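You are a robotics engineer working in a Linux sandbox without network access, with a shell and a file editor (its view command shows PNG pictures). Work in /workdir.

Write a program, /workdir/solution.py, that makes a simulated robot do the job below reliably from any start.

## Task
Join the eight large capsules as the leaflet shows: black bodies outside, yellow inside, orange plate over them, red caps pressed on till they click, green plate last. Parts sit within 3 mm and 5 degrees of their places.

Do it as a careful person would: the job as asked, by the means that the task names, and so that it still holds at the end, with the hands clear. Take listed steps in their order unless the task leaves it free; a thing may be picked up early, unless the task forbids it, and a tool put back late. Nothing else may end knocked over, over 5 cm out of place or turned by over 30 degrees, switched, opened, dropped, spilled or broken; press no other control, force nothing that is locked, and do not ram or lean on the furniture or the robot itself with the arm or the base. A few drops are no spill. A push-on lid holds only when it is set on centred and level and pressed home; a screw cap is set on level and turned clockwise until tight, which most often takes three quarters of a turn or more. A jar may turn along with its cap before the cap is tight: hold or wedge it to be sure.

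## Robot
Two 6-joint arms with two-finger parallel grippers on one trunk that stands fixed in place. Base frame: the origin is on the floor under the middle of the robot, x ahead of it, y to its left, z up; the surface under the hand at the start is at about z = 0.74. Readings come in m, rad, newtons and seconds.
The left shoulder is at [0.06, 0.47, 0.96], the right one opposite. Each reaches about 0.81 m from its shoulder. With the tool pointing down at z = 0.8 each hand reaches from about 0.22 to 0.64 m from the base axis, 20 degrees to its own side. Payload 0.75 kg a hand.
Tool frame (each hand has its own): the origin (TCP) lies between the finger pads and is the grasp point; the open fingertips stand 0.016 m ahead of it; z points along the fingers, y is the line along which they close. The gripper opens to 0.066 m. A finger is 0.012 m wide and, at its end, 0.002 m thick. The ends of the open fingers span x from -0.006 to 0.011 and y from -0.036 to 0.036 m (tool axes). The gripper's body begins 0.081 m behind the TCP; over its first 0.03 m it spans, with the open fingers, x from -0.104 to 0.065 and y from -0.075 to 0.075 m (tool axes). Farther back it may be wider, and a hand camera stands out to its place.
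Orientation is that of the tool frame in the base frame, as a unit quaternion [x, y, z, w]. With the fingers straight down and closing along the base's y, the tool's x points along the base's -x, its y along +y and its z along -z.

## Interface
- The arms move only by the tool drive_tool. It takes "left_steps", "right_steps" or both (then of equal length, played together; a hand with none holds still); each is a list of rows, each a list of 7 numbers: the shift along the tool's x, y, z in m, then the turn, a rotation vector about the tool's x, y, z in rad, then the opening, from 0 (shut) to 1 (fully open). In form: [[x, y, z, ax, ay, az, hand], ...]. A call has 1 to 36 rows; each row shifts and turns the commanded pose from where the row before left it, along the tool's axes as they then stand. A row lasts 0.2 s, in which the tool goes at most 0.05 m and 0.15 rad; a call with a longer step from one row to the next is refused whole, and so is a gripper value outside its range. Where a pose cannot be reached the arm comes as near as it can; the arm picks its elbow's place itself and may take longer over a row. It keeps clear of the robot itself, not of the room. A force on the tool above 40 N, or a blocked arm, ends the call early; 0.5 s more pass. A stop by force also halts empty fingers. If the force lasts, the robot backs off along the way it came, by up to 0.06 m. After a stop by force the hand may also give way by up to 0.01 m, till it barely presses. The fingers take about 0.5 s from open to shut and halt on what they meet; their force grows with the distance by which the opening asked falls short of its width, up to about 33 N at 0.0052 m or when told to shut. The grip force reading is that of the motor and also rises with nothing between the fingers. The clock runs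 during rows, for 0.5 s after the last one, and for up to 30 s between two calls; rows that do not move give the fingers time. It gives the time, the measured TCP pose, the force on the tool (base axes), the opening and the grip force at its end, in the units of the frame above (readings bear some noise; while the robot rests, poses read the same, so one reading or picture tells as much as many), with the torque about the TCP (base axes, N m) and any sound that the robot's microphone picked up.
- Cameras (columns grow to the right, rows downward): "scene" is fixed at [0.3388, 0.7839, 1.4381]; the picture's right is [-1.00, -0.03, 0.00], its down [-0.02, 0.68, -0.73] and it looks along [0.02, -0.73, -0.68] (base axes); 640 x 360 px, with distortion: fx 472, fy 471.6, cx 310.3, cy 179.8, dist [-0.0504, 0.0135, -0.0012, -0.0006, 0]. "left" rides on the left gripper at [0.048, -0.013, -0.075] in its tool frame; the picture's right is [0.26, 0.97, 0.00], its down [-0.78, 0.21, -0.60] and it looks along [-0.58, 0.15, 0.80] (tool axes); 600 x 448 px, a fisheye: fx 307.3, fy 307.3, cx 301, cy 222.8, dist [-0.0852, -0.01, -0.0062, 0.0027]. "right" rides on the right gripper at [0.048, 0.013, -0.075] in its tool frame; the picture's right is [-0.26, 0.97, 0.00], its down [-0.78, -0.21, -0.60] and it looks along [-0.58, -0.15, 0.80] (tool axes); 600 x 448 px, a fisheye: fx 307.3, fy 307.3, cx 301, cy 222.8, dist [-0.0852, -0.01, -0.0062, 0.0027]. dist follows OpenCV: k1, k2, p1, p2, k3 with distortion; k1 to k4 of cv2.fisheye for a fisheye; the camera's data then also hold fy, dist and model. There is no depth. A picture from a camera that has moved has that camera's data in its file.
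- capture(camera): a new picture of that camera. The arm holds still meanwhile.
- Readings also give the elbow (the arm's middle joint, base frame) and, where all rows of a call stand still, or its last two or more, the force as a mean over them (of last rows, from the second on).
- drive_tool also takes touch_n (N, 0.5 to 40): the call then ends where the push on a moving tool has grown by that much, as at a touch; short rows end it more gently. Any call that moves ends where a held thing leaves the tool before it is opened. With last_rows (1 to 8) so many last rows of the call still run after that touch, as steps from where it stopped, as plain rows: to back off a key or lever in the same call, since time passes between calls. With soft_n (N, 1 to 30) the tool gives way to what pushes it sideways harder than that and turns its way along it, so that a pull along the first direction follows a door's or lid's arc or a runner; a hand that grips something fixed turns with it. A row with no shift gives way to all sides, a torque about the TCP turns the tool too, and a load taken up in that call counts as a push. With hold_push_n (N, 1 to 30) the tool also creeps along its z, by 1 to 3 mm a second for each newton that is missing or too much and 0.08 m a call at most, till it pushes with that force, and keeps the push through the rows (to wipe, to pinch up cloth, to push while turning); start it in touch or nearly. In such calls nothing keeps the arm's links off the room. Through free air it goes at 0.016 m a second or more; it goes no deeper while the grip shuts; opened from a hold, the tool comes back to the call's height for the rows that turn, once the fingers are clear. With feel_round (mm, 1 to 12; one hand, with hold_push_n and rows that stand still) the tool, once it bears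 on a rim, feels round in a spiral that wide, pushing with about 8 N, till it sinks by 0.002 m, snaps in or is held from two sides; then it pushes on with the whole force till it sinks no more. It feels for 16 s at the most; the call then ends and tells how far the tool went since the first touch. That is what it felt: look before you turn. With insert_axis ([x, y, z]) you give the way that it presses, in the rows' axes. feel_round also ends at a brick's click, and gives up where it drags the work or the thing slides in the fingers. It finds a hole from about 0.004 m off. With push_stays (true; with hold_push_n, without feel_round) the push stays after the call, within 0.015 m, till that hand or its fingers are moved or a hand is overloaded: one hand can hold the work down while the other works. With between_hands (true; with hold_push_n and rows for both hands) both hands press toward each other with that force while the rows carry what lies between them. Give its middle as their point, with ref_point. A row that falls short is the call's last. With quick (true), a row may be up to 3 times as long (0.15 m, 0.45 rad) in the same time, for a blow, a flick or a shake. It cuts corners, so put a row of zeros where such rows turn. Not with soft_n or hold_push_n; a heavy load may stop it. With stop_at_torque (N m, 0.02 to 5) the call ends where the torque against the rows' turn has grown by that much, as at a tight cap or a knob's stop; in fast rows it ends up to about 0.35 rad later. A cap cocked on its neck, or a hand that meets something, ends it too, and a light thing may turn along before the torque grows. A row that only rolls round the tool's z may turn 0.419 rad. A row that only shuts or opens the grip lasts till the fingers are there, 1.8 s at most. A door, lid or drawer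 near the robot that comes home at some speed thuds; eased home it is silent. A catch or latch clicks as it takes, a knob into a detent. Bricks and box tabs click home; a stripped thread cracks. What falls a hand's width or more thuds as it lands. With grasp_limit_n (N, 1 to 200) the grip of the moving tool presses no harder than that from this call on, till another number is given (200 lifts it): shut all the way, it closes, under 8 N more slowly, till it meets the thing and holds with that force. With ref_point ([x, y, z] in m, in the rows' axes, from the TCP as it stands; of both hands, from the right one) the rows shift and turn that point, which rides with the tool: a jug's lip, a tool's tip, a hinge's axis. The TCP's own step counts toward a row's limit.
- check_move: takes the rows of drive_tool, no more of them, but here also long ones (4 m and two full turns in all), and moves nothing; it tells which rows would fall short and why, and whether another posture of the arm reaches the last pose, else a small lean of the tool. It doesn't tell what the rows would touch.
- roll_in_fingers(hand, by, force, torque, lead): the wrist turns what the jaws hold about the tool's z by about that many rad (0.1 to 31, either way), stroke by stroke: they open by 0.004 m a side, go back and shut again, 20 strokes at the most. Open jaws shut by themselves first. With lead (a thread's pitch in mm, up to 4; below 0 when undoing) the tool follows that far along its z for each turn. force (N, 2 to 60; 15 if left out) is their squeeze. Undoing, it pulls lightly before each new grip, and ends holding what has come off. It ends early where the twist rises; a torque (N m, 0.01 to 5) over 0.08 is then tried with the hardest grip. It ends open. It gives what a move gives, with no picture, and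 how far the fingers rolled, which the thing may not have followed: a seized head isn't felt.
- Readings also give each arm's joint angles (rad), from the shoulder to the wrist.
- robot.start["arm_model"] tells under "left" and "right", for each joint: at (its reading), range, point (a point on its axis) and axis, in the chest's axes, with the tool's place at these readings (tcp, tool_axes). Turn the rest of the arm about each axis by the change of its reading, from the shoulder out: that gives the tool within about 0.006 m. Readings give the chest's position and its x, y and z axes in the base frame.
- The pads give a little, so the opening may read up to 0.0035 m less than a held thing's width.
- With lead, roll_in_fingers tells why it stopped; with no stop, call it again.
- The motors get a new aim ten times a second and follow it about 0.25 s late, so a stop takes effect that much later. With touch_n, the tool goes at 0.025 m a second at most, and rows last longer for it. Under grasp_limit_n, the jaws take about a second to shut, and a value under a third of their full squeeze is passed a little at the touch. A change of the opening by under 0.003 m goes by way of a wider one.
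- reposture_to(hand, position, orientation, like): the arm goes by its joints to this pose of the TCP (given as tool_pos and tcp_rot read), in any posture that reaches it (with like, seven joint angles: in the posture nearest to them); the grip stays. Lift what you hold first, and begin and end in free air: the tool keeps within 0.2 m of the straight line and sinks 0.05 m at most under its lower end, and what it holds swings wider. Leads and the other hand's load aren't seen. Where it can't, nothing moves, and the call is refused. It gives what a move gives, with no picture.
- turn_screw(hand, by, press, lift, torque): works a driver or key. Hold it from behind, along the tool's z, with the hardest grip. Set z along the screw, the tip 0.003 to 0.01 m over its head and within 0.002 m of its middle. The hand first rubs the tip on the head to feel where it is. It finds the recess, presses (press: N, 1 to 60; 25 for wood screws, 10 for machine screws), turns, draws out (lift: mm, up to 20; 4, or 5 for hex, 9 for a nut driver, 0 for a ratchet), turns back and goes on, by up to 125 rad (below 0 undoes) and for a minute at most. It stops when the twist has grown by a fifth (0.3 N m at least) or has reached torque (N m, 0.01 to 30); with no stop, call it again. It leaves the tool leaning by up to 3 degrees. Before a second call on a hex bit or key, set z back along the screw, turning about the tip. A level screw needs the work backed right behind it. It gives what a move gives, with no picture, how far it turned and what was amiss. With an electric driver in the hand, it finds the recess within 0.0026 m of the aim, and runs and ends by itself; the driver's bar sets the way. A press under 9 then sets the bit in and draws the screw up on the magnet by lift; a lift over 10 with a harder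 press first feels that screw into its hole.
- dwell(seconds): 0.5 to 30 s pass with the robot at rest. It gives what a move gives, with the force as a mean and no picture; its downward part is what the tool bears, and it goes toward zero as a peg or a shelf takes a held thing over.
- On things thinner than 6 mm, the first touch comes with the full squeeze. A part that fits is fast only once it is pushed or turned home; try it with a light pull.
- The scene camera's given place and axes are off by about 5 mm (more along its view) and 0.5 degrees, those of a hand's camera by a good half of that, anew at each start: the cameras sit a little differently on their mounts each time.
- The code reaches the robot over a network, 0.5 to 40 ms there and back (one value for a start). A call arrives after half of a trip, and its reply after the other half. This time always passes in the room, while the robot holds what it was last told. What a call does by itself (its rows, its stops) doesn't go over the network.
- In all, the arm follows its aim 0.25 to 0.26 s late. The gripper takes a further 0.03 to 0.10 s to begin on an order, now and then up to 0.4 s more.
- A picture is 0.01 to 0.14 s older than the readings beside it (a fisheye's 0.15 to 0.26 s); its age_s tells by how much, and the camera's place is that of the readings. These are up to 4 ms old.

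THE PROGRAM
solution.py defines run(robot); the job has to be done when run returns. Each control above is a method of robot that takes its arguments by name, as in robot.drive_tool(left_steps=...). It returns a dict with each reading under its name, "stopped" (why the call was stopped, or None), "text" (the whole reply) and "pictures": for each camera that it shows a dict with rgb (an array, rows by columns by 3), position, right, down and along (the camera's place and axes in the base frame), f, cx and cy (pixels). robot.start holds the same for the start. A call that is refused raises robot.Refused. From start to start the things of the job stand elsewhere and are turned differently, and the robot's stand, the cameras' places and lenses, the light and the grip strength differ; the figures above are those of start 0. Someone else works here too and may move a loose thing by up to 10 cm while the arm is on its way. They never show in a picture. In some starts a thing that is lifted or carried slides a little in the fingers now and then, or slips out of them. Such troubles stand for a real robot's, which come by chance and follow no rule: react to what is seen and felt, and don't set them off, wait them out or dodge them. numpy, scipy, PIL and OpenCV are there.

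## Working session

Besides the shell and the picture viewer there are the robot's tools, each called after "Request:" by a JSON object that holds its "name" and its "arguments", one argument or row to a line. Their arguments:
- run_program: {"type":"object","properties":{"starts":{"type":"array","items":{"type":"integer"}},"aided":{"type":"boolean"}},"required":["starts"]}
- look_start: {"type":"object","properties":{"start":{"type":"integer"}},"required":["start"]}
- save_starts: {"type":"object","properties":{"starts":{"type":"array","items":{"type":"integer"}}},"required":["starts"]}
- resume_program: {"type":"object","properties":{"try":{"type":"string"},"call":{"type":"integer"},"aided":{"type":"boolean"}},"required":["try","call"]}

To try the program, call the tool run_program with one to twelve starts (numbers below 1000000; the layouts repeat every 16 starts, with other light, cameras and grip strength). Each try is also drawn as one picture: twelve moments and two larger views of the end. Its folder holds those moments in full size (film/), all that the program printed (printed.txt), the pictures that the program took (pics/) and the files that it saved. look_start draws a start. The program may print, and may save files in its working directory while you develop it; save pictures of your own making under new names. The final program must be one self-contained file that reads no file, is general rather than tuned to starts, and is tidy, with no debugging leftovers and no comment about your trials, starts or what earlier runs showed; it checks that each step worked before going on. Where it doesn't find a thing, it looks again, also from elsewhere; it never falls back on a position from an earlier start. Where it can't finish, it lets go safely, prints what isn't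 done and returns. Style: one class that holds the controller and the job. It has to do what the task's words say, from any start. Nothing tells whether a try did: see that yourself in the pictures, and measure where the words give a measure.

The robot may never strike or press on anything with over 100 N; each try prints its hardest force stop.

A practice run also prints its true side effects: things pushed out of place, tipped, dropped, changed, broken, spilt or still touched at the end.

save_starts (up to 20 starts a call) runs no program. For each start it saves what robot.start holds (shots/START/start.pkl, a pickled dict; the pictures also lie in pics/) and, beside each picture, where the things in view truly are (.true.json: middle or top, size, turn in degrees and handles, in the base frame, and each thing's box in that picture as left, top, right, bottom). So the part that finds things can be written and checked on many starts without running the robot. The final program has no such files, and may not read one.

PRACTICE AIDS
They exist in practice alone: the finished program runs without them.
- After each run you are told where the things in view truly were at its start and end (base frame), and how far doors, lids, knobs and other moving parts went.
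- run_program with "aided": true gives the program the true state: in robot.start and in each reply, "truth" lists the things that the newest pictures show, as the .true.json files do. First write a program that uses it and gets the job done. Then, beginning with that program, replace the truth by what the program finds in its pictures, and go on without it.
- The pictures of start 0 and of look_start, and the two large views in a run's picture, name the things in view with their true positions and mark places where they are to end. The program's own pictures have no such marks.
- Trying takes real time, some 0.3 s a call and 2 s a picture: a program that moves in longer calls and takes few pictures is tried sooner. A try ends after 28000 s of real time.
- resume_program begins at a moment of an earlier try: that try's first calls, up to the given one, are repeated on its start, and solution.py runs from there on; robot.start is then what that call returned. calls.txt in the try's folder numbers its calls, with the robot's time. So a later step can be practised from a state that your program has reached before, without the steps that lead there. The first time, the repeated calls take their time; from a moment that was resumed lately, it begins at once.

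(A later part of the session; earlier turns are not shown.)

```bash
cd /workdir; cat src/k_job.py src/j_handle.py
```

```text
    # ------------------------------------------------------------------------------------------ the steps

    def is_seated(self, picture, thing, seat):
        """Whether a picture shows a thing at its seat; if it shows near by, that place is noted."""
        if thing.kind in PLATES:
            seen = self.fit_plate(picture, thing, [0.001, 0.001, 0.006, 0.04, 0.04, 0.01], *pose(seat) @ ON_PINS)
            ends = apply(thing.pose, thing.shape.tips + thing.shape.half * UP) - seat
            there = np.abs(ends[:, 2]).max() < 0.0025 and np.linalg.norm(ends.mean(0)) < 0.003
        else:
            score, frame = matched(picture, thing.kind, pose(seat), pixels_for(picture, seat, 0.006))
            seen, there = score > 0.4, np.linalg.norm(frame[:3, 3] - seat) < (0.003 if thing.shape is BODY else 0.005)
            thing.pose = pose(seat) if there else frame
        thing.doubt = 0.9 if seen else 9.0
        return seen and there

    def unseated(self, steps, picture=None):
        """Those of these steps whose thing shows at its seat neither in the picture nor in further views."""
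        for variety in (0, 0, 1, 1, 1)[picture is None:]:
            if steps:
                middle = np.mean([STEPS[k][1] for k in steps], 0)
                picture = picture or self.view(self.nearest_arm(middle), middle, 0.18, variety)
                steps, picture = [k for k in steps if not self.is_seated(picture, self.seated[k], STEPS[k][1])], None
        return steps

    def check_seats(self, steps, picture=None):
        """Looks at what these steps have seated; a step whose thing is not there is to do again."""
        for k in self.unseated(steps, picture):
            self.seated.pop(k).seated = False
        if any(k not in self.seated for k in steps):
            raise RuntimeError("a part is not in its seat")

    def next_thing(self, kind, seat):
        """The loose thing to take for a seat; one that has gone missing is searched for first."""
        if self.missing(kind) > self.unfound[kind] or min((thing.tries for thing in self.loose(kind)), default=3) == 3:
            self.search_for(kind)
        if not self.loose(kind):
            raise RuntimeError(f"no loose {kind} part is in sight")
        return min(self.loose(kind), key=lambda thing: (not stands_at(thing, seat),
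                                                        thing.tries + np.linalg.norm(thing.pose[:3, 3] - seat)))

    def do_step(self, index):
        """Brings one thing to its seat, by as many moves as that takes."""
        kind, seat, depth = STEPS[index]
        if kind in PLATES and not self.loose(kind):
            self.search_for(kind)
        if kind in PLATES and all(abs(plate.pose[0, 3]) > 0.06 or abs(plate.pose[1, 3]) > 0.17
                                  for plate in self.loose(kind)):
            self.check_seats([k for k in self.seated if STEPS[k][0] in COVERED[kind]])
        self.make_room()
        thing = self.next_thing(kind, seat)
        thing.tries += 1
        for _ in range(6):
            if not (stands_at(thing, seat) and thing.doubt < 1):
                self.inspect(thing)
            height = thing.pose[2, 3] - seat[2]
            well_on = {"red": thing.clicked, "orange": height < 0.004, "green": height < SLIDE}.get(kind, True)
            if stands_at(thing, seat) and well_on:
                return self.finish_step(index, thing)
            move = self.route(thing, seat, depth)
            if move is None and kind in PARTS and thing.tries > 1:
                return self.fetch(thing)
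            if move is None:
                raise RuntimeError(f"there is no way to take the {kind} part")
            self.pick(thing, move)
            self.put(move.arm, move)
            if move.final:
                return self.finish_step(index, thing, self.look(move.arm))
        raise RuntimeError(f"the {kind} part gets no nearer to its seat")

    def finish_step(self, index, thing, picture=None):
        """Makes sure that a thing is in its seat; one that leans or has stuck there is mended."""
        seat = STEPS[index][1]
        mend = {"yellow": self.straighten, "black": self.straighten,
                "red": self.press_down, "green": self.loosen}.get(thing.kind)
        self.seated[index], thing.seated = thing, True
        for mends_left in range(3, -1, -1):
            if not self.unseated([index], picture) and (thing.clicked or thing.shape is not CAP):
                return
            picture = None
            mendable = mend and mends_left and thing.doubt < 1 and stands_at(thing, seat)
            if not (mendable and self.attempt(mend, thing, seat)):
                break
        self.seated.pop(index).seated = False
        raise RuntimeError(f"the {thing.kind} part is not in its seat")

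    def make_room(self):
        """Moves the parts that would get hemmed in to stations, and has them taken first of their kind."""
        for thing in [thing for kind in PARTS for thing in self.loose(kind)
                      if thing.brought_out < 3 and self.needed("red") > 1]:
            seats = [step[1:] for step in STEPS if step[0] == thing.kind]
            known, thing.judged_at = np.linalg.norm(thing.pose[:3, 3] - thing.judged_at) < 0.006, thing.pose[:3, 3]
            if not (known or any(stands_at(thing, seat) for seat, _ in seats)) and self.gets_hemmed_in(thing):
                thing.tries = -1
                self.inspect(thing)
                move = self.route(thing, *seats[0], straight=False)
                thing.brought_out, thing.judged_at = thing.brought_out + 1, thing.pose[:3, 3] * (move is None)
                if move:
                    self.pick(thing, move)
                    self.put(move.arm, move)

    def attempt(self, action, *arguments):
        """Whether an action worked."""
        try:
            action(*arguments)
        except (RuntimeError, ValueError, self.robot.Refused) as trouble:
            print("setback:", trouble)
            return False
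        return True

    def run(self):
        if any(self.attempt(self.begin) for _ in range(3)):
            for _ in range(len(STEPS) + SPARE_ATTEMPTS):
                if self.steps_left() and not self.attempt(self.do_step, self.steps_left()[0]):
                    self.recover()
        for arm in self.arms:
            self.attempt(self.park, arm)
        left = [f"step {k + 1} ({STEPS[k][0]})" for k in self.steps_left()]
        print("not done: " + ", ".join(left) if left else "done")


def run(robot):
    CapsuleJob(robot).run()
    # ------------------------------------------------------------------------------------------ handling

    def close_gently(self, arm, width):
        """Shuts the fingers on something of that width; a hard first touch would make it jump."""
        self.grip(arm, width + 0.004)
        self.grip(arm, 0, 6, grasp_limit_n=5)
        self.grip(arm, 0, 3, grasp_limit_n=200)

    def come_down(self, arm, thing, tool):
        """Lowers the hand to a thing; over a plate, which leaves the fingers little room, it first takes aim."""
        if thing.kind in PLATES:
            over = shifted(tool, (0.008 + 2 * thing.shape.half) * UP)
            self.line(arm, over)
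            self.settle(arm, over, PAD[None], 0.001)
        self.line(arm, tool)

    def pick(self, thing, move):
        arm, way = move.arm, move.way
        thing.pose = move.start
        self.use(arm)
        self.travel(arm, self.above(arm, thing.pose @ inverse(move.grip)), way.gap)
        self.confirm(arm, thing)
        self.come_down(arm, thing, thing.pose @ inverse(move.grip))
        self.confirm(arm, thing)
        self.settle(arm, thing.pose @ inverse(move.grip), PAD[None], 0.001)
        self.close_gently(arm, way.width)
        self.forget(thing)
        if abs(self.reply[arm.side + "_finger_gap"] - way.width + 0.001) > 0.004:
            raise RuntimeError(f"the fingers did not take the {thing.kind} part properly")
        self.evidence.get(thing.kind, np.zeros(0)).fill(0)
        arm.held, arm.way, arm.in_hand = thing, way, inverse(self.tool(arm)) @ thing.pose
        arm.in_hand[1, 3] = move.grip[1, 3]
        self.rise(arm)

    def check_grip(self, arm):
        """Makes sure that the fingers are as far apart as the held thing is wide."""
        thing, gap = arm.held, self.reply[arm.side + "_finger_gap"]
        if gap < arm.way.width - 0.005:
            arm.held, self.last_place = None, self.tool(arm)[:3, 3]
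            raise RuntimeError(f"the {thing.kind} part is not in the {arm.side} hand")

    def measure_hold(self, arm):
        """Measures anew how the held thing sits between the fingers."""
        self.check_grip(arm)
        picture = self.look(arm)
        thing = self.carried(arm)[0]
        if thing.kind in PLATES:
            self.fit_plate(picture, thing, [0.001, 0.003, 0.003, 0.05, 0.02, 0.02])
        else:
            thing.pose = fit_held(picture, thing.kind, thing.pose)
        arm.in_hand = inverse(self.tool(arm)) @ thing.pose

    def line_up(self, arm, rim, within):
        """Holds the thing a little over a rim, on the arc along which the shoulder alone will take it down."""
        def over_rim():
            return self.tool(arm, self.swung(arm, self.reachable(arm, rim @ inverse(arm.in_hand)), 0.006))

        self.measure_hold(arm)
        self.line(arm, over_rim())
        self.measure_hold(arm)
        tips, arc = apply(arm.in_hand, arm.held.shape.tips), jacobian(arm.shoulder, arm.joints)[:3, 1]
        self.settle(arm, over_rim(), tips, within, arc)

    def lower(self, arm, place, depth, is_home):
        """Lowers the held thing to its place, and a cap a little beyond; gives the height that is left.

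        It passes the rim by the shoulder alone, which cannot stray sideways. Where it sticks inside, it is pressed on.
        """
        def to_go():
            self.check_grip(arm)
            return place[:3, 3] - self.carried(arm)[0].pose[:3, 3]

        shape, free = arm.held.shape, True
        presses, lowest = list(PRESSES[:5 if shape is BODY else 3]), -0.005 * (shape is CAP and depth > 0)
        aim = left = -to_go()[2]
        while not is_home(left):
            if free and aim > lowest:
                aim = max(aim - (0.004 if aim > 0.002 else 0.0025), lowest)
                if left > depth - 0.003 > 0:
                    self.follow(arm, [self.swung(arm, arm.joints, aim - left)], learn=0, ease=False)
                else:
                    self.line(arm, shifted(place, aim * UP) @ inverse(arm.in_hand), stride=0.004, learn=0, ease=False)
                left = -to_go()[2]
                lag = 0.005 if shape is BODY and left < depth - 0.004 else 0.007
                free = left - aim < lag and self.upward_force(arm) < 7
            elif left < depth - 0.004 and presses and self.upward_force(arm) < 20 and not is_home(left, 0.0045):
                self.bear_down(arm, presses.pop(0), to_go())
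                free = left + to_go()[2] > 0.0015
                aim = left = -to_go()[2]
            else:
                break
        return left

    def insert(self, arm, place, depth):
        """Tries to bring the held thing home, easing off where it binds; True if it may be let go.

        A cap on a body is home when it clicks. What is well on but not home can still be mended afterwards.
        The green plate is left to slide down its pins, for in the hand it cannot centre itself on the caps.
        """
        def is_home(left, within=0.002):
            return self.clicks > clicks if shape is CAP and depth else left < max(within, slide)

        clicks, shape, slide = self.clicks, arm.held.shape, SLIDE * (arm.held.kind == "green" and depth > 0)
        self.line_up(arm, shifted(place, (depth - 0.001) * UP), 0.0005 if depth else 0.002)
        for tries_left in (2, 1, 0):
            left = self.lower(arm, place, depth, is_home)
            if is_home(left, 0.0055) or not tries_left and left < depth / 2:
                return True
            self.line(arm, shifted(self.tool(arm), (0.004 if left < depth - 0.004 else 0.007) * UP))
            if self.clicks > clicks or left >= depth - 0.004:
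                return self.clicks > clicks
        self.line(arm, shifted(place, (depth + 0.005) * UP) @ inverse(arm.in_hand))
        return False

    def put(self, arm, move):
        """Sets the held thing down at the best of the move's places and lets go."""
        self.measure_hold(arm)
        thing = arm.held
        tools, margins = move.places @ inverse(arm.in_hand), self.margins()
        costs = move.extras + np.minimum(*(self.pose_costs(arm, shifted(tools, lift * UP), margins, arm.way.release)
                                           + 500 * lift for lift in (0, 0.003)))
        if not np.isfinite(costs.min()):
            raise RuntimeError(f"the {thing.kind} part sits badly in the hand")
        place, clicks = move.places[costs.argmin()], self.clicks
        self.travel(arm, self.above(arm, place @ inverse(arm.in_hand)))
        if not any(self.insert(arm, shifted(place, np.r_[nudge, 0]), move.depth) for nudge in NUDGES):
            raise RuntimeError(f"the {thing.kind} part does not go into its place")
        self.let_go(arm, place)
        thing.clicked = self.clicks > clicks

    def reach_for(self, tools, extras, thing, gap):
        """Brings an empty hand down to the best of these tool poses at a thing; gives the arm and the pose."""
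        margins = self.margins(thing)
        costs = np.array([self.pose_costs(arm, tools, margins, gap) + extras + 0.5 * (arm.side != self.working)
                          for arm in self.arms])
        if not np.isfinite(costs.min()):
            raise RuntimeError(f"no hand gets at the {thing.kind} part")
        arm, tool = self.arms[costs.min(1).argmin()], tools[costs.min(0).argmin()]
        self.use(arm)
        self.travel(arm, self.above(arm, tool), gap)
        self.look(arm)
        self.come_down(arm, thing, tool)
        self.look(arm)
        self.settle(arm, tool, TIP[None], 0.001)
        return arm, tool

    def press_down(self, cap, seat):
        """Presses on a cap with shut fingertips till it clicks."""
        turns, clicks = hand_turn(HEADINGS[:, None], np.linspace(-0.7, -0.1, 7)).reshape(-1, 3, 3), self.clicks
        over = apply(cap.pose, CAP.half * UP) + 0.007 * UP
        arm, tool = self.reach_for(pose(over - turns @ (TIP - TIP_HALF), turns), 0, cap, 0)
        for depth in (0.004, 0.007, 0.009, 0.011):
            if self.clicks == clicks and self.upward_force(arm) < 7:
                self.line(arm, shifted(tool, -depth * UP), learn=0, ease=False)
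        for force in PRESSES[:3]:
            if self.clicks == clicks and self.upward_force(arm) < 20:
                self.bear_down(arm, force, tool[:3, 3] - self.tool(arm)[:3, 3])
        self.rise(arm)
        cap.clicked |= self.clicks > clicks

    def loosen(self, plate, seat):
        """Lifts the lower end of a plate that has stuck askew on its pins till it is level, and lets it slide again."""
        way = plate.shape.ways[0]
        tools = (plate.pose @ pose(turn=plate.shape.spins)[:, None] @ inverse(way.grips)).reshape(-1, 4, 4)
        along = (apply(tools, PAD) - plate.pose[:3, 3]) @ plate.pose[:3, 1] * np.sign(plate.pose[2, 1])
        arm, _ = self.reach_for(tools, 100 * (along - along.min()), plate, way.gap)
        self.close_gently(arm, way.width)
        level = pose(seat + (SLIDE - 0.003) * UP, spin(2, np.pi * (plate.pose[0, 0] < 0)))
        tool = level @ inverse(plate.pose) @ self.tool(arm)
        self.line(arm, tool, stride=0.004)
        self.settle(arm, tool, PAD[None], 0.003)
        self.open_hand(arm, way.release)
        self.rise(arm)

    def straighten(self, body, seat):
        """Squeezes a body that leans in its hole along its lean, so that it stands up."""
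        turns = hand_turn(HEADINGS[:, None], np.linspace(-0.7, 0.3, 11)).reshape(-1, 3, 3)
        askew = 1 - np.abs(turns[:, :2, 1] @ unit(body.pose[:2, 3] - seat[:2]))
        costs = 10 * askew + self.random.random(len(turns))
        arm, _ = self.reach_for(pose(seat + 0.011 * UP - turns @ PAD, turns), costs, body, BODY.ways[0].gap)
        self.close_gently(arm, 2 * BODY.radius)
        self.open_hand(arm, BODY.ways[0].release)
        self.rise(arm)

    def fetch(self, part):
        """Takes a part that cannot be gripped squarely lightly and at an angle, and sets it down at an easier place."""
        turns, way = hand_turn(HEADINGS[:, None], np.linspace(-1, 1, 49)).reshape(-1, 3, 3), part.shape.ways[0]
        lifts = np.array([[0.002], [0.0035], [0.005]])
        tools = pose(part.pose[:3, 3] + lifts[:, None] * UP - turns @ PAD, turns).reshape(-1, 4, 4)
        costs = 10 * np.abs(turns[:, :, 1] @ part.pose[:3, 2]) + 300 * lifts + self.random.random(len(turns))
        arm, _ = self.reach_for(tools, costs.ravel(), part, way.gap + 0.006)
        self.grip(arm, 0, 14, grasp_limit_n=6)
        self.forget(part)
        arm.held, arm.way, arm.in_hand = part, way, inverse(self.tool(arm)) @ part.pose
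        self.rise(arm)
        self.check_grip(arm)
        self.set_down(arm)

    def open_hand(self, arm, gap):
        """Takes the strain off the arm, and opens the fingers to at least that gap."""
        self.drive(arm, [arm.joints])
        self.grip(arm, max(gap, self.reply[arm.side + "_finger_gap"] + 0.007), 3, grasp_limit_n=200)

    def let_go(self, arm, place):
        thing = arm.held
        self.open_hand(arm, arm.way.release)
        arm.held, thing.pose, thing.doubt = None, place, 0.9
        self.things.append(thing)
        self.rise(arm)

    def set_aside(self, arm):
        """Puts what the hand holds down at a station."""
        stations = self.stations(arm.held)
        if not stations:
            raise RuntimeError(f"there is no free place for the {arm.held.kind} part")
        places = np.vstack([pose(spot, arm.held.shape.spins) for spot, _ in stations])
        self.put(arm, SimpleNamespace(places=places, extras=0.0, depth=stations[0][1], final=False))

    def set_down(self, arm):
        """Lets go of the held thing just as it is, low over a free spot that is roomy and easy to reach."""
        heights, here = self.heights(), self.carried(arm)[0].pose
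        spots = np.array([np.r_[here[:2, 3], BOARD], *(spot for spot, _ in self.free_spots(arm.held))])
        tools = pose(spots, spin(2, HEADINGS)[:, None] @ here[:3, :3]) @ inverse(arm.in_hand)
        lifts = 0.002 - clearance(widened(heights, 0.002), tools, self.carried_points(arm))
        tools, cramped = shifted(tools, lifts[..., None] * UP), height_at(widened(heights, 0.045), spots) - spots[:, 2]
        joints = self.joints_for(arm, tools)
        costs = (50 * lifts + 20 * cramped + 10 * np.maximum(0.1 - joint_room(joints), 0)
                 + 0.2 * np.abs(joints[..., 2] - 1.5))
        costs[:, 0] += 2
        tool = tools.reshape(-1, 4, 4)[np.nanargmin(costs)]
        self.travel(arm, self.above(arm, tool))
        self.line(arm, tool)
        self.let_go(arm, self.carried(arm)[0].pose)

    def recover(self):
        """Empties the working hand and takes it up into free air."""
        for arm in (arm for arm in self.arms if arm.side == self.working):
            if arm.held:
                self.attempt(self.check_grip, arm)
            if not arm.held and arm.opening == 0:
                self.attempt(self.open_hand, arm, 0)
            any(self.attempt(self.rise, arm) for _ in range(2))
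            for way_out in (self.set_aside, self.set_down, lambda arm: self.let_go(arm, self.carried(arm)[0].pose)):
                if arm.held and not self.attempt(way_out, arm):
                    self.attempt(self.rise, arm)
```

```bash
cd /workdir; cat src/h_plan.py src/i_find.py
```

```text
    # ------------------------------------------------------------------------------------------ planning

    def surroundings(self):
        """The fixture, and room left for the leaflet behind it, the things beside it and the robot's stand."""
        heights = fixture_heights()
        x, y = np.indices(MAP_SHAPE) * MAP_CELL + MAP_CORNER[:, None, None]
        taken = np.r_[LEAFLET_STRIP[~self.bare, 1], -0.11, 0.11]
        leaflet = (x > 0.197) & (y > taken.min() - 0.02) & (y < taken.max() + 0.02)
        heights = np.where(leaflet, np.minimum(TABLE + 1.8 * (x - 0.158), 0.97), heights)
        heights = np.where(np.abs(y) > 0.59, 0.85, heights).astype(np.float32)
        raise_area(heights, apply(self.base, np.c_[corners((0, 0), np.array([0.195, 0.7])), np.zeros(4)]), 0.84)
        for arm in self.arms:
            raise_disc(heights, apply(self.base, arm.shoulder), 0.09, 1.02)
        return heights

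    def heights(self, without=None):
        """The height map of all that stands about, but for what a hand is about to take."""
        heights = self.ground.copy()
        for thing in self.things:
            if thing is not without:
                points = apply(thing.pose, thing.shape.hull)
                raise_area(heights, points, points[:, 2].max())
        return heights

    def skyline(self):
        """The heights to keep above when travelling; a loose part may have come to stand anywhere."""
        return widened(np.maximum(self.heights(), TALLEST), 0.016)

    def carried_points(self, arm):
        points = hand_points(arm.opening * FULL_GAP)
        return np.vstack([points, apply(arm.in_hand, arm.held.shape.hull[::3])]) if arm.held else points

    def margins(self, without=None, built=False):
        """Height maps widened by each margin, as things stand or with the fixture fully built up."""
        heights = self.heights(without)
        if built:
            raise_area(heights, corners((0, 0), PLATE_HALF - 0.002), BUILT_TOP)
        return [(widened(heights, margin), price) for margin, price in MARGINS]

    def pose_costs(self, arm, tools, margins, gap):
        """How awkward each tool pose is for an arm that comes down to it; infinite where it cannot be."""
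        costs, wrists = np.full(tools.shape[:-2], np.inf), tools[..., :3, 3] - WRIST_TO_TCP * tools[..., :3, 2]
        able = (tools[..., 2, 2] < -0.35) & (np.abs(tools[..., 2, 1]) < 0.35)
        able &= wrists[..., 2] > height_at(self.ground, wrists) + 0.07
        able[able] = joint_room(self.joints_for(arm, shifted(tools[able], HOVER * UP))) > 0
        able[able] = joint_room(self.joints_for(arm, tools[able])) > 0.02
        tools, joints = tools[able], self.joints_for(arm, tools[able])
        slant = np.arccos(np.clip(tools[:, 2, :3] @ unit(arm.mount[:3, 3] - PAD), -1, 1))
        cost = (2 * np.maximum(0.95 - joints[:, 2], 0) + 2 * np.maximum(0.6 - joints[:, 4], 0)
                + 0.15 * joints[:, 3] ** 2 + np.interp(joint_room(joints), (0.02, 0.06, 0.15), (1.5, 0.2, 0))
                + np.minimum(1.5 * slant ** 2, 0.4 + 0.2 * slant))
        placed = apply(tools.astype(np.float32), hand_points(gap))
        at = cells(placed) @ [MAP_SHAPE[1], 1]
        for heights, price in margins:
            cost[(placed[..., 2] - heights.ravel()[at]).min(1, initial=1) < 0.0005] += price
        costs[able] = cost
        return costs

    def grip_costs(self, shape, way, poses, margins, gap):
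        """Costs by arm, pose and grip of having a thing in the hand at these poses."""
        tools = poses[:, None] @ inverse(way.grips)
        if len(shape.spins) > 2:
            tools[np.abs(tools[..., 2, 1]) > 0.02] = pose()
        return np.array([self.pose_costs(arm, tools, margins, gap) + way.costs for arm in self.arms])

    def pick_costs(self, thing, way, margins):
        return self.grip_costs(thing.shape, way, thing.pose @ pose(turn=thing.shape.spins), margins, way.gap)

    def free_spots(self, thing):
        """Bare, level spots for a thing's middle: some between the arms, and some near it and easy to reach.

        A fallen part also gets spots along the board's edge, beyond which the hand's cameras can swing low.
        """
        spots, room = TABLE_GRID[::3, ::3].reshape(-1, 3).copy(), widened(self.heights(thing), 0.024)
        spots[:, 2] = height_at(self.floor, spots)
        flat = (height_at(room, spots) <= spots[:, 2]) & (-height_at(widened(-self.floor, 0.028), spots) >= spots[:, 2])
        spots = spots[flat & (spots[:, 2] < BOARD + 0.001) & (spots[:, 0] > TABLE_EDGE + 0.05)] + thing.shape.half * UP
        spans = np.array([np.linalg.norm((spots - apply(self.base, arm.shoulder))[:, :2], axis=1) for arm in self.arms])
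        way = np.linalg.norm(spots - thing.pose[:3, 3], axis=1)
        ranks = [(spans.max(0) + 0.05 * way, 0.05, 5), (np.abs(spans.min(0) - 0.48) + 0.4 * way, 0.05, 5)]
        if tilt_of(thing.pose) > 1:
            inset = (BOARD_HALF - np.abs(spots[:, :2] - BOARD_MIDDLE)).min(1)
            ranks = [(rank, spacing, 2) for rank, spacing, _ in ranks]
            ranks.append((np.where(inset > 0, inset, 1) + 0.01 * way, 0.08, 12))
        return [(spot, 0) for rank, spacing, count in ranks
                for spot in spread_out(spots[np.argsort(rank)], spacing, count)]

    def stations(self, thing):
        """Places where a thing can be put down for a new grip, each with the depth that guides it there."""
        shape, heights = thing.shape, self.heights(thing)
        if shape is CAP:
            return self.free_spots(thing)
        if shape is BODY:
            free = height_at(widened(heights, 0.008), RACK_HOLES) < RACK_TOP + 0.001
            return [(socket, RACK_TOP - BOARD) for socket in SOCKETS[:len(RACK_HOLES)][free]]
        return [(spot + shape.half * UP, 0) for spot in np.c_[PLATE_RESTS, [REST_TOP] * 2]
                if height_at(heights, shape.hull * 1.1 + spot).max() < REST_TOP + 0.001]

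    def cheapest(self, thing, way, picks, puts, places, extras, depth, final=False):
        """The move with the arm and grip for which taking a thing and putting it at one of the places costs least."""
        change_over = [[0.3 * (arm.side != self.working)] for arm in self.arms]
        totals = picks.min(1) + (puts + np.reshape(extras, (-1, 1))).min(1) + change_over
        side, grip = np.unravel_index(totals.argmin(), totals.shape)
        start = thing.pose @ pose(turn=thing.shape.spins[picks[side, :, grip].argmin()])
        return SimpleNamespace(cost=totals.min(), arm=self.arms[side], way=way, grip=way.grips[grip], start=start,
                               places=places, extras=extras, depth=depth, final=final)

    def laid(self, shape, spot, margins, ends):
        """A part's poses on its side at a spot, each with the cost of taking it again; ends adds to that by grip."""
        way, places = shape.ways[0], np.vstack([tilted(shape, spot, sign * shape.rests[1][0]) for sign in (1, -1)])
        costs = (self.grip_costs(shape, way, places, margins, way.gap) + ends[:, None]).min((0, 2)).reshape(2, -1)
        return places, 1.5 + np.minimum(costs, np.roll(costs[::-1], len(HEADINGS) // 2, 1)).ravel().clip(None, 12)

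    def detours(self, thing, way, picks, ends):
        """The moves that put a thing down at a station, each with the cost of going on from there.

        A fallen cap is stood up there, perhaps with a lean that it loses by itself. Any fallen part may first be
        laid on its side at a better heading.
        """
        shape, margins, usual = thing.shape, self.margins(thing, built=thing.kind in PARTS), thing.shape.ways[0]
        fallen, options = tilt_of(thing.pose) > 1, []
        for spot, depth in self.stations(thing):
            upright = self.grip_costs(shape, usual, pose(spot, shape.spins), margins, usual.gap)
            onward = 1.5 + (upright.min(1) + ends).min()
            if shape is CAP and fallen:
                onward, leaning = min(onward, 9), np.minimum(np.roll(upright, 2, 2), np.roll(upright, -2, 2)).min(1)
                options += [(tilted(shape, spot, lean), onward + 2 * abs(lean), 0)
                            for lean in (-0.26, -0.13, 0, 0.13, 0.26)]
                places, extras = self.laid(shape, spot, margins, leaning)
                options.append((places, onward + extras, 0))
            else:
                options.append((pose(spot, shape.spins), onward, depth))
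        if shape is BODY and fallen:
            options += [(*self.laid(shape, spot, margins, ends), 0) for spot, _ in self.free_spots(thing)]
        for places, extras, depth in options:
            puts = self.grip_costs(shape, way, places, margins, way.gap)
            yield self.cheapest(thing, way, picks, puts, places, extras, depth)

    def route(self, thing, seat, depth, straight=True):
        """The next move of a thing toward its seat, straight if allowed and easy, else by a station; or None."""
        shape, margins, seats, moves = thing.shape, self.margins(thing), pose(seat, thing.shape.spins), []
        puts = self.grip_costs(shape, shape.ways[0], seats, margins, shape.ways[0].release)
        puts += 15 * np.maximum(np.arccos(-shape.ways[0].grips[:, 2, 2]) - 0.8, 0)
        for way in shape.ways:
            picks = self.pick_costs(thing, way, margins)
            if straight and way is shape.ways[0]:
                moves.append(self.cheapest(thing, way, picks, puts, seats, 0.0, depth, final=True))
            if all(move.cost > 3 for move in moves) and np.isfinite(picks).any():
                moves += self.detours(thing, way, picks, puts.min(1))
        return min((move for move in moves if np.isfinite(move.cost)), key=lambda move: move.cost, default=None)

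    def gets_hemmed_in(self, thing):
        """Whether a loose part will be much harder to take once the fixture is built up."""
        now, later = (self.pick_costs(thing, thing.shape.ways[0], self.margins(thing, built)).min()
                      for built in (False, True))
        return later > now + 2

    def vantage(self, arm, target, distance, variety=0.0, slant=0.0):
        """A nearby tool pose from which the arm's camera looks down on a place, from farther if need be."""
        turns = hand_turn(HEADINGS[:, None], np.linspace(-0.8, 0.5, 27)).reshape(-1, 3, 3)
        turns, sights = np.tile(turns, (2, 1, 1)), unit(np.repeat([(-0.33, 0, 0.94), (-0.05, 0, 1)], len(turns), 0))
        rays = (turns @ sights[..., None])[..., 0]
        tools = pose(target - turns @ arm.mount[:3, 3] - distance * rays, turns)
        joints = self.joints_for(arm, tools)
        bearings = np.arctan2(turns[:, 1, 1], turns[:, 0, 1]) - self.random.uniform(0, 2 * np.pi)
        costs = (4 * (np.arccos(-rays[:, 2].clip(-1, 1)) - slant) ** 2 + 0.08 * np.abs(joints - arm.joints).sum(1)
                 + 0.2 * joints[:, 3] ** 2 + 0.7 * sights[:, 0] + variety * np.cos(bearings))
        costs[~(joint_room(joints) > 0.05)] = np.inf
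        heights, points = self.skyline(), hand_points(FULL_GAP)
        for index in np.argsort(costs)[:np.isfinite(costs).sum()]:
            if clearance(heights, tools[index], points) > 0.01:
                return tools[index]
        if distance < 0.25:
            return self.vantage(arm, target, 1.22 * distance, variety, slant)
        raise RuntimeError(f"the {arm.side} camera cannot get over that place")

    # ------------------------------------------------------------------------------------------ finding things

    def add_thing(self, kind, frame, doubt, lead=0.0):
        self.things.append(SimpleNamespace(kind=kind, shape=SHAPES[kind], pose=frame, doubt=doubt, lead=lead, tries=0,
                                           seated=False, clicked=False, brought_out=0, judged_at=np.zeros(3)))

    def forget(self, thing):
        self.things = [other for other in self.things if other is not thing]
        self.last_place = thing.pose[:3, 3]

    def loose(self, kind):
        return [thing for thing in self.things if thing.kind == kind and not thing.seated]

    def steps_left(self):
        return [k for k in range(len(STEPS)) if k not in self.seated]

    def needed(self, kind):
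        return sum(STEPS[k][0] == kind for k in self.steps_left())

    def missing(self, kind):
        return self.needed(kind) - len(self.loose(kind))

    def observe(self, picture):
        """Brings what is known of the leaflet's place and of the loose things up to date with a picture."""
        table = lookup(picture.maps["table"], pixels_of(picture, LEAFLET_STRIP))
        self.bare |= in_view(picture, LEAFLET_STRIP) & (table > 0.5)
        self.ground = self.surroundings()
        for kind in filter(self.needed, PLATES):
            self.note_plate(picture, kind)
        self.observe_parts(picture)

    def observe_parts(self, picture):
        floor = self.floor.copy()
        for plate in (thing for thing in self.things if thing.kind in PLATES):
            top = np.zeros_like(floor)
            raise_area(top, apply(plate.pose, plate.shape.hull), 1)
            floor[top > 0] = (plate.seated or plate.doubt < 1) * (plate.pose[2, 3] + plate.shape.half)
        for kind in filter(self.needed, PARTS):
            misleading = [thing for thing in self.things
                          if (thing.kind == kind if thing.seated else thing.kind in PLATES and kind != "red")]
            self.note_parts(without(picture, misleading), kind, floor)

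    def note_plate(self, picture, kind):
        """Gathers a plate's colour on a grid over the table; that gives its pose unless it is known better."""
        points, evidence = TABLE_GRID.reshape(-1, 3), self.evidence[kind].reshape(-1)
        seen = in_sight(picture, points, self.ground)
        if kind == "green" and self.needed("orange"):
            seen &= (np.abs(points[:, :2]) > STEEL_HALF).any(1)
        evidence[seen] += 0.6 * (lookup(picture.maps[kind], pixels_of(picture, points[seen])) - 0.3 - evidence[seen])
        fullness, rough = best_box(self.evidence[kind])
        if fullness < 0.1:
            return
        if not self.loose(kind):
            self.add_thing(kind, rough, 2.0)
        plate = self.loose(kind)[0]
        if plate.doubt > 1 or np.linalg.norm((plate.pose - rough)[:2, 3]) > 0.025:
            plate.pose, plate.doubt = rough, 2.0

    def note_parts(self, picture, kind, floor):
        def apart(thing):
            return np.linalg.norm((thing.pose - seen.pose)[:2, 3])

        missed = self.loose(kind)
        for seen in list(sightings(picture, kind, floor, self.ground)):
            known = min((thing for thing in self.things if thing.kind == kind), key=apart, default=None)
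            if known and apart(known) < 0.022 and any(known is thing for thing in missed):
                missed = [thing for thing in missed if thing is not known]
                if seen.doubt < 1.3 * known.doubt or apart(known) > 0.016:
                    known.pose, known.doubt, known.lead = seen.pose, seen.doubt, seen.lead
            elif seen.sure and (not known or apart(known) > 0.014):
                self.add_thing(kind, seen.pose, seen.doubt, seen.lead)
        for thing in missed:
            points = apply(thing.pose, thing.shape.hull * 0.8)
            sight = picture.camera[:3, 3] - thing.pose[:3, 3]
            if (np.linalg.norm(sight) < 0.35 and unit(sight)[2] > 0.8 and in_sight(picture, points, self.ground).all()
                    and lookup(picture.maps[kind], pixels_of(picture, points)).mean() < 0.1):
                self.forget(thing)

    def view(self, arm, target, distance, variety=0.0, slant=0.0, gap=FULL_GAP):
        """Takes an empty hand's camera over a place, and notes what it sees."""
        self.use(arm)
        self.travel(arm, self.vantage(arm, target, distance, variety, slant), gap)
        if arm.measured < 3:
            self.measure_mount(arm, self.take_picture(arm.side))
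        picture = self.look(arm)
        self.observe(picture)
        return picture

    def nearest_arm(self, place):
        def span(arm):
            return np.linalg.norm((place - apply(self.base, arm.shoulder))[:2])
        return min(self.arms, key=lambda arm: 0 if arm.side == self.working and span(arm) < 0.66 else span(arm))

    def overview(self, arm, y):
        """A picture from high above the table, for which the fixture's place need not be known."""
        self.use(arm)
        self.travel(arm, self.vantage(arm, np.array([0.48, y, BOARD]), 0.36), FULL_GAP)
        return self.hand_picture(arm)

    def begin(self):
        """Finds the fixture, with the fixed camera or else with those of the hands, and then the loose things."""
        for arm in self.arms:
            self.park(arm)
        picture = self.take_picture("scene")
        seen = self.place_fixture(picture, 0.008)
        if not seen and not any(self.place_fixture(self.overview(arm, y), 0.04)
                                for arm in self.arms for y in (0, 0.1, -0.1)):
            raise RuntimeError("the fixture is not in sight")
        self.ground = self.surroundings()
        if seen:
            add_colour_maps(picture, board_colour(picture))
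            self.observe(picture)
        for arm, place in self.lookouts():
            self.view(arm, place, 0.27, gap=FULL_GAP / (1 + (arm.measured == 1)))
        for kind in filter(self.missing, PLATES):
            self.search_for(kind)

    def lookouts(self):
        """Places all over the table, each with the arm that looks at it."""
        arms = sorted(self.arms, key=lambda arm: (arm.side != self.working, arm.side == "left"))
        return [(arm, np.array([x, y * np.sign(arm.shoulder[1]), BOARD])) for arm in arms for x, y in LOOKOUTS]

    def search_for(self, kind):
        """Looks where a thing was last, then over the table and at the plates, till one more of a kind is known."""
        count, last = len(self.loose(kind)), np.r_[self.last_place[:2], BOARD]
        for arm, place in [(self.nearest_arm(last), last)] + self.lookouts():
            if len(self.loose(kind)) <= count:
                target = place + np.r_[self.random.normal(0, 0.02, 2), 0]
                self.attempt(self.view, arm, target, self.random.uniform(0.2, 0.28), 0.5)
        for plate in [plate for other in PLATES if kind in PARTS for plate in self.loose(other)]:
            if len(self.loose(kind)) <= count:
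                self.attempt(self.inspect, plate)
        self.unfound[kind] = self.missing(kind)

    def fit_plate(self, picture, plate, spreads, *guesses):
        """Fits a plate's pose to its edges in a picture, from the known pose and further guesses; True if enough show.

        Seen edge-on, a plate would fit any straight edge, so a fit counts the less the more it is foreshortened.
        """
        bare, best = without(picture, [thing for thing in self.things if thing is not plate and not thing.seated]), 0
        for guess in (plate.pose, *guesses):
            found = search(bare, inverse(picture.camera) @ guess, rim_outline(plate.shape.edges), np.diag(spreads))
            frame = guess @ twist(found.step)
            facing = unit(picture.camera[:3, 3] - frame[:3, 3]) @ frame[:3, 2]
            if found.score > 20 and found.share > 0.2 and facing > 0.4 and found.score * facing > best:
                plate.pose, best = frame, found.score * facing
        return best > 0

    def tell_rest(self, arm, part, picture):
        """Looks at a part from the side, too, while its picture from above leaves in doubt how it rests."""
        place, side_views = part.pose[:3, 3], []
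        level = place[2] - rest_height(part.shape, part.pose[:3, :3])
        others = [thing for thing in self.things if thing is not part]
        while part.lead < 0.075 and len(side_views) < 2:
            side_views.append(without(self.view(arm, place, 0.15, 1.0, 0.7), others))
            seen = best_rest(without(picture, others), part.kind, pixels_of(picture, place), level, side_views)
            part.pose, part.lead = seen.pose, seen.lead

    def inspect(self, thing):
        """Looks at a thing closely from above to learn just how it rests; where glare hides it, from a slant."""
        arm = self.nearest_arm(thing.pose[:3, 3])
        for variety, nearness, slant in ((0, 1.0, 0), (0.5, 1.12, 0.3), (0.5, 0.95, 0), (1, 1.2, 0.3)):
            known, thing.doubt = thing.pose, 9.0
            if thing.kind in PARTS:
                picture = self.view(arm, thing.pose[:3, 3], nearness * 0.15, variety, slant)
                if thing.doubt < 1:
                    return self.tell_rest(arm, thing, picture)
                if not any(other is thing for other in self.things):
                    if slant:
                        break
                    self.things.append(thing)
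                continue
            picture = self.view(arm, thing.pose[:3, 3], nearness * 0.22, variety)
            guesses = [known, *thing.pose @ PROPPED, *pose(SEATS[thing.kind]) @ ON_PINS]
            if self.fit_plate(picture, thing, [0.008, 0.01, 0.012, 0.12, 0.12, 0.08], *guesses):
                self.fit_plate(picture, thing, [0.002, 0.002, 0.006, 0.05, 0.05, 0.02])
                thing.doubt = 0.5
                return self.observe_parts(picture)
        self.forget(thing)
        raise RuntimeError(f"the {thing.kind} part is not where it was seen")

    def confirm(self, arm, thing):
        """Checks from near by that a thing is still at its place, and corrects that place."""
        picture = self.look(arm)
        if thing.kind in PLATES:
            there = self.fit_plate(picture, thing, [0.002, 0.002, 0.002, 0.015, 0.015, 0.015])
        else:
            eye, points = picture.camera[:3, 3], apply(thing.pose, thing.shape.hull * 0.7)
            sight = eye - thing.pose[:3, 3]
            nearer = [other for other in self.things if np.linalg.norm(eye - other.pose[:3, 3]) < np.linalg.norm(sight)]
            shown = in_view(without(picture, nearer), points)
            score, frame = matched(picture, thing.kind, thing.pose, pixels_for(picture, thing.pose[:3, 3], 0.006))
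            there = (score > 0.4 or shown.mean() < 0.4
                     or lookup(picture.maps[thing.kind], pixels_of(picture, points[shown])).mean() > 0.6)
            if score > 0.4 and unit(sight)[2] > 0.75:
                thing.pose = frame
        if not there:
            thing.doubt = 9.0
            self.observe(picture)
            raise RuntimeError(f"the {thing.kind} part has moved")
```

```bash
cd /workdir; cat src/b_vision.py src/d_room.py; sed -n 1,132p src/a_geometry.py | grep -n "^def " 
```

```text
# ---------------------------------------------------------------------------------------------- pictures

# An edge's kind says how (light, warmth, greenness) change from its outside to its inside, scaled to about 1.
WOOD, WALL, GREEN, TINT, SHADE, ORANGE = range(6)
SIGNATURES = np.array([[0, 2, 0], [1.7, 0, 0], [0, 0, 2.5], [0, 2.9, 0], [3.3, 0, 0], [0, 1, 0]], np.float32)
EITHER_WAY = np.array([False, False, False, True, True, False])


def prepare(raw):
    """A picture with its lens, its colour features and the mask of the pixels that can show the table."""
    turn = Rotation.from_matrix(np.array([raw["right"], raw["down"], raw["along"]]).T).as_matrix()
    colour = cv2.GaussianBlur(raw["rgb"].astype(np.float32), (0, 0), 0.8)
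    red, green, blue = np.moveaxis(np.log(colour + 15), -1, 0)
    features = np.dstack([np.log(colour.mean(2) + 15), red - blue, green - (red + blue) / 2])
    free, fisheye = np.zeros(colour.shape[:2], bool), raw.get("model") == "fisheye"
    free[3:-3, 3:-3] = True
    if fisheye:
        down, right = (np.indices(free.shape) - [[[raw["cy"]]], [[raw["cx"]]]]) / raw["f"]
        free &= (np.hypot(right, down) < 0.94) & (down < 0.6)
    return SimpleNamespace(colour=colour, features=features, free=free, fisheye=fisheye,
                           focal=np.array([raw["f"], raw.get("fy", raw["f"])]),
                           centre=np.array([raw["cx"], raw["cy"]]), lens=np.array(raw["dist"]),
                           camera=pose(raw["position"], turn))


def project(picture, points):
    """Pixels of points given in the camera's frame."""
    k, side = picture.lens, points[..., :2]
    if picture.fisheye:
        radius = np.linalg.norm(side, axis=-1) + 1e-12
        angle = np.minimum(np.arctan2(radius, points[..., 2]), 1.45)
        flat = side * (angle * np.polyval(np.r_[k[::-1], 1], angle ** 2) / radius)[..., None]
    else:
        flat = side / np.maximum(points[..., 2:], 1e-3)
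        square = (flat ** 2).sum(-1, keepdims=True)
        skew = k[[3, 2]]
        flat = flat * (np.polyval([k[4], k[1], k[0], 1], square) + 2 * (flat @ skew)[..., None]) + skew * square
    return picture.centre + picture.focal * flat


def pixels_of(picture, points):
    return project(picture, apply(inverse(picture.camera), points))


def on_level(picture, pixels, height):
    """Where the pixels' rays meet a level plane."""
    flat = ((np.reshape(pixels, (-1, 1, 2)) - picture.centre) / picture.focal).astype(float)
    undo = cv2.fisheye.undistortPoints if picture.fisheye else cv2.undistortPoints
    flat = undo(flat, np.eye(3), picture.lens)[:, 0]
    rays = np.c_[flat, np.ones(len(flat))] @ picture.camera[:3, :3].T
    return picture.camera[:3, 3] + rays * (height - picture.camera[2, 3]) / np.minimum(rays[:, 2:], -1e-3)


def sample(image, pixels):
    pixels = np.atleast_3d(pixels[None] if pixels.ndim == 2 else pixels).astype(np.float32)
    return cv2.remap(image, pixels[..., 0], pixels[..., 1], cv2.INTER_LINEAR, borderMode=cv2.BORDER_REPLICATE)


def lookup(image, pixels):
    rows, columns = image.shape[:2]
    return image[np.clip(np.rint(pixels[..., 1]), 0, rows - 1).astype(int),
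                 np.clip(np.rint(pixels[..., 0]), 0, columns - 1).astype(int)]


def pixel_slopes(picture, view, points, pivot):
    """How the points' pixels move with a twist of their object about the pivot."""
    seen = apply(view, points)
    by_shift = np.stack([project(picture, seen + 1e-5 * axis) for axis in view[:3, :3].T], -1)
    by_shift = (by_shift - project(picture, seen)[..., None]) / 1e-5
    return np.concatenate([by_shift, np.cross((points - pivot)[:, None], by_shift)], -1)


def edge_normals(picture, view, points, along, outward):
    """Pixels of edge points and the edges' outward normals in the picture."""
    pixels = project(picture, apply(view, points))
    run = project(picture, apply(view, points + 1e-4 * along)) - pixels
    out = project(picture, apply(view, points + 1e-4 * outward)) - pixels
    normals = unit(run[:, ::-1] * [1, -1])
    return pixels, normals * np.sign((normals * out).sum(1))[:, None]


def rim_outline(edges):
    """The outline of level rims; rows of edges are point, outward direction and kind."""
    def outline(picture, view):
        points, outward = edges[:, :3], edges[:, 3:6]
        pixels, normals = edge_normals(picture, view, points, np.cross(UP, outward), outward)
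        facing = (unit(inverse(view)[:3, 3] - points) * outward).sum(1)
        keep = (unit(apply(view, points))[:, 2] > 0.45) & (np.abs(facing - 0.14) > 0.06) & lookup(picture.free, pixels)
        kinds = np.where(facing > 0.14, WALL, edges[:, 6]).astype(int)[keep]

        def contrast(lines):
            values = (sample(picture.features, lines) * SIGNATURES[kinds][:, None]).sum(2)
            drop = values[:, :-4] - values[:, 4:]
            return np.where(EITHER_WAY[kinds][:, None], np.abs(drop), drop) * lookup(picture.free, lines[:, 2:-2])
        return SimpleNamespace(points=points[keep], pixels=pixels[keep], normals=normals[keep], kinds=kinds,
                               contrast=contrast)
    return outline


def trace(picture, edges, reach):
    """Offsets and strengths of the fitting edges along each normal."""
    steps = np.arange(-reach - 2, reach + 3)
    lines = edges.pixels[:, None] + steps[:, None] * edges.normals[:, None]
    contrast, colour = edges.contrast(lines), sample(picture.colour, lines)
    slope = np.linalg.norm(colour[:, 2:] - colour[:, :-2], axis=2)
    before, here, after = slope[:, :-2], slope[:, 1:-1], slope[:, 2:]
    offsets = steps[2:-2] + 0.5 * (before - after) / np.minimum(before - 2 * here + after, -1e-6)
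    peaks = (here >= before) & (here > after) & (contrast > 0.25)
    return np.where(peaks, offsets, 0), np.where(peaks, np.minimum(contrast, 1), 0)


def fit(picture, view, outline, spread, pivot=np.zeros(3), guess=None, blurs=(3, 2, 1.2, 0.8, 0.6, 0.6), noise=2.0):
    """Moves an object by twist(spread @ z) till its outline lies on the picture's edges; z is a unit normal a priori.

    view is the object's pose in the camera's frame. Gives the step, z, its information and how much was matched.
    """
    z = np.zeros(spread.shape[1]) if guess is None else guess.copy()
    prior = np.eye(len(z))
    information, weights = prior, np.zeros(1)
    for blur in blurs:
        motion = twist(spread @ z, pivot)
        edges = outline(picture, view @ motion)
        if len(edges.points) < 6:
            weights = np.zeros(1)
            break
        slopes = pixel_slopes(picture, view, apply(motion, edges.points), apply(motion, pivot))
        slopes = np.einsum("ni,nik->nk", edges.normals, slopes) @ spread
        offsets, strengths = trace(picture, edges, int(2.5 * blur + 2))
        change, rows = np.zeros(len(z)), np.arange(len(offsets))
        for _ in range(3):
            support = strengths / (1 + ((offsets - (slopes @ change)[:, None]) / blur) ** 2) ** 2
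            best = support.argmax(1)
            weights = support[rows, best]
            weighted = slopes.T * weights / noise ** 2
            information = weighted @ slopes + prior
            change = np.linalg.solve(information, weighted @ offsets[rows, best] - z)
        z += change
    return SimpleNamespace(step=spread @ z, z=z, information=information, score=weights.sum(), share=weights.mean())


def best_fit(picture, view, outline, spread, pivot, guesses, **options):
    """The best of the fits that begin at these guesses."""
    return max((fit(picture, view, outline, spread, pivot, guess, **options) for guess in guesses),
               key=lambda found: found.score - 0.3 * found.z @ found.z)


def lattice(*axes):
    return np.stack(np.meshgrid(*axes), -1).reshape(-1, len(axes)).astype(float)


def search(picture, view, outline, spread, pivot=np.zeros(3), tries=4000):
    """Like fit, for level rims that may lie far from where they are expected."""
    edges, random = outline(picture, view), np.random.default_rng(0)
    chosen = random.permutation(len(edges.points))[:400]
    slopes = (pixel_slopes(picture, view, edges.points[chosen], pivot) @ spread).astype(np.float32)
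    if len(chosen) < 12 or np.linalg.norm(slopes, axis=(1, 2)).mean() < 3:
        return fit(picture, view, outline, spread, pivot)
    small = cv2.resize(picture.features, None, fx=0.5, fy=0.5, interpolation=cv2.INTER_AREA)
    across, down = cv2.Sobel(small, -1, 1, 0) / 4, cv2.Sobel(small, -1, 0, 1) / 4
    bins = np.rint(np.arctan2(*edges.normals[chosen].T[::-1]) * 6 / np.pi).astype(int) % 12
    keys, which = np.unique(edges.kinds[chosen] * 12 + bins, return_inverse=True)
    maps = []
    for kind, angle in zip(keys // 12, keys % 12 * np.pi / 6):
        x, y = across @ SIGNATURES[kind], down @ SIGNATURES[kind]
        drop, skew = -x * np.cos(angle) - y * np.sin(angle), np.abs(y * np.cos(angle) - x * np.sin(angle))
        drop = np.clip((np.abs(drop) if EITHER_WAY[kind] else drop) - skew, 0, 0.7) * picture.free[::2, ::2]
        maps.append(cv2.GaussianBlur(cv2.dilate(drop.astype(np.float32), np.ones((2, 2))), (0, 0), 1))
    maps, pixels = np.array(maps), edges.pixels[chosen, :, None].astype(np.float32)

    def ranked(guesses):
        at = ((pixels + slopes @ guesses.T.astype(np.float32)) / 2 + 0.5).astype(int)
        hits = maps[which[:, None], at[:, 1].clip(0, maps.shape[1] - 1), at[:, 0].clip(0, maps.shape[2] - 1)]
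        return guesses[np.argsort(0.3 * (guesses ** 2).sum(1) - hits.sum(0))]

    guesses = ranked(random.normal(size=(tries, spread.shape[1])))
    for scatter in (0.3, 0.15, 0.08):
        near = np.repeat(guesses[:30], 40, 0)
        guesses = ranked(np.vstack([guesses[:30], near + scatter * random.normal(size=near.shape)]))
    distinct = [np.zeros(spread.shape[1])]
    for guess in guesses[:200]:
        if len(distinct) < 5 and all(np.abs(slopes @ (guess - other)).mean() > 3 for other in distinct):
            distinct.append(guess)
    return best_fit(picture, view, outline, spread, pivot, distinct)


def finger_outline(gap):
    """The straight edges of both fingertips that a hand camera sees against the table."""
    corners = np.array([[8.48, 0, 15.12], [8.48, 2.36, 15.12], [-1.21, 0, 15.14],
                        [14.64, 15.09, -15], [-21.1, 5.49, -40]])
    corners = corners / 1e3 + [0, gap / 2, 0]
    rows = [np.r_[start + (end - start) * t, end - start, start + (end - start) * t - finger.mean(0)]
            for finger in (corners, corners * [1, -1, 1])
            for (start, end), count in ((finger[[1, 3]], 14), (finger[[0, 2]], 7), (finger[[2, 4]], 16))
            for t in np.linspace(0.12, 0.88, count)]
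    points, along, outward = np.hsplit(np.array(rows), 3)

    def outline(picture, view):
        def contrast(lines):
            light = sample(picture.features, lines)[..., 0]
            return (light[:, 4:] - light[:, :-4]) * 2 * (light[:, :-4] < 4.85)
        pixels, normals = edge_normals(picture, view, points, unit(along), unit(outward))
        return SimpleNamespace(points=points, pixels=pixels, normals=normals, contrast=contrast)
    return outline


def patches(mask, least):
    """The pixels of each connected patch of a mask."""
    count, labels, stats, _ = cv2.connectedComponentsWithStats(mask.astype(np.uint8))
    return [np.argwhere(labels == k)[:, ::-1] for k in range(1, count) if stats[k, cv2.CC_STAT_AREA] >= least]


# ---------------------------------------------------------------------------------------------- room for the hand

MAP_CORNER, MAP_CELL, MAP_SHAPE = np.array([-0.6, -0.9]), 0.002, (550, 900)
TALLEST = BOARD + 2 * BODY.half                 # no loose part stands higher
HOVER = 0.05
# Points on the strip of the table behind the board; the leaflet stands somewhere on it.
LEAFLET_STRIP = lattice((0.21, 0.235, 0.26), np.arange(-0.27, 0.271, 0.005), TABLE)


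def finger_slices(gap):
    """Points round the finger on the tool's +y side, for each of several cuts from its tip to its root."""
    sections = np.array([[15.5, -1.5, 8.8, 0, 2.6], [-15, -12.5, 15, 2, 15.5],
                         [-40, -22, 22, 4, 30], [-55, -30, 30, 4, 44]])
    slices = []
    for z in (15.5, 12, 8, 4, 0, -5, -10, -15, -22, -30, -38, -46, -55, -68):
        back, front, inner, outer = (np.interp(-z, -sections[:, 0], column) for column in sections[:, 1:].T)
        slices.append(np.array([(x, y + gap * 500, z) for x in np.linspace(back, front, 3 if z > -12 else 5)
                                for y in np.linspace(inner, outer, 2 if z > -12 else 3)]) / 1e3)
    return slices


def hand_points(gap):
    """Points on the fingers, and round the gripper's body with some margin, in the tool frame."""
    finger = np.vstack(finger_slices(gap))
    body = [(x, y, -74) for x in np.linspace(-42, 42, 7) for y in np.linspace(-82, 82, 13)]
    cameras = [(-55, -76), (-68, -78), (-81, -81), (-95, -84), (-110, -88), (-114, -105), (-114, -125),
               (40, -57), (52, -59), (63, -64), (70, -73), (76, -84), (76, -100)]
    body += [(x, y, z) for x, z in cameras for y in np.linspace(-38, 38, 7)]
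    return np.vstack([finger, finger * [1, -1, 1], np.array(body) / 1e3])


def cells(points):
    return np.clip((points[..., :2] - MAP_CORNER) / MAP_CELL, 0, np.subtract(MAP_SHAPE, 1)).astype(int)


def height_at(heights, points):
    at = cells(np.asarray(points))
    return heights[at[..., 0], at[..., 1]]


def raise_area(heights, points, top):
    """Raises a height map to top within the convex hull of the points."""
    mask = np.zeros(MAP_SHAPE, np.uint8)
    at = (np.asarray(points)[:, 1::-1] - MAP_CORNER[::-1]) / MAP_CELL - 0.5
    cv2.fillConvexPoly(mask, cv2.convexHull(np.rint(at * 16).astype(np.int32)), 1, shift=4)
    np.maximum(heights, top, out=heights, where=mask > 0)


def raise_disc(heights, centre, radius, top):
    raise_area(heights, ring_edges([centre[:2]], 0, radius, 0), top)


def widened(heights, margin):
    size = 2 * round(margin / MAP_CELL) + 1
    return cv2.dilate(heights, cv2.getStructuringElement(cv2.MORPH_ELLIPSE, (size, size)))


def clearance(heights, tools, points):
    """How far the lowest of the points stays above the height map, for each tool pose."""
    placed = apply(tools, points)
    return (placed[..., 2] - height_at(heights, placed)).min(-1)


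def fixture_heights():
    heights = np.full(MAP_SHAPE, TABLE, np.float32)
    boxes = [(BOARD_MIDDLE, BOARD_HALF, BOARD), ((0, 0), STEEL_HALF, STEEL_TOP), ((0, 0), PLATE_HALF, BASE_TOP),
             *((rack, RACK_HALF, RACK_TOP) for rack in RACKS), *((rest, REST_HALF, REST_TOP) for rest in RESTS)]
    for middle, half, top in boxes:
        raise_area(heights, corners(middle, half - MAP_CELL / 2), top)
    for centres, radius, top in ((PEGS, 0.0055, PEG_TOP), (PINS, 0.0035, PIN_TOP)):
        for centre in centres:
            raise_disc(heights, centre, radius, top)
    return heights


def floor_levels():
    """The levels on which a loose part may rest; 0 where none can be."""
    levels = np.zeros(MAP_SHAPE, np.float32)
    for middle, half, top in (((0.02, 0), (0.27, 0.58), TABLE), (BOARD_MIDDLE, BOARD_HALF + 0.002, BOARD),
                              ((0, 0), STEEL_HALF, STEEL_TOP), ((0, 0), PLATE_HALF, BASE_TOP),
                              *((rack, RACK_HALF, RACK_TOP) for rack in RACKS)):
        raise_area(levels, corners(middle, half), top)
    return levels


def spread_out(points, spacing, count):
    """The first few of the points that keep a spacing from each other."""
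    chosen = []
    while len(points) and len(chosen) < count:
        chosen.append(points[0])
        points = points[np.linalg.norm(points - points[0], axis=1) > spacing]
    return chosen


19:def spin(axis, angle):
30:def pose(place=(0, 0, 0), turn=np.eye(3)):
37:def inverse(frame):
42:def apply(frame, points):
49:def turn_of(vector):
53:def vector_of(turn):
57:def twist(step, pivot=(0, 0, 0)):
63:def difference(start, end):
68:def shifted(frame, shift):
72:def unit(vector):
76:def hand_turn(heading, pitch):
94:def chain(shoulder, joints):
106:def jacobian(shoulder, joints):
111:def solve_joints(shoulder, tool):
128:def joint_room(joints):
```

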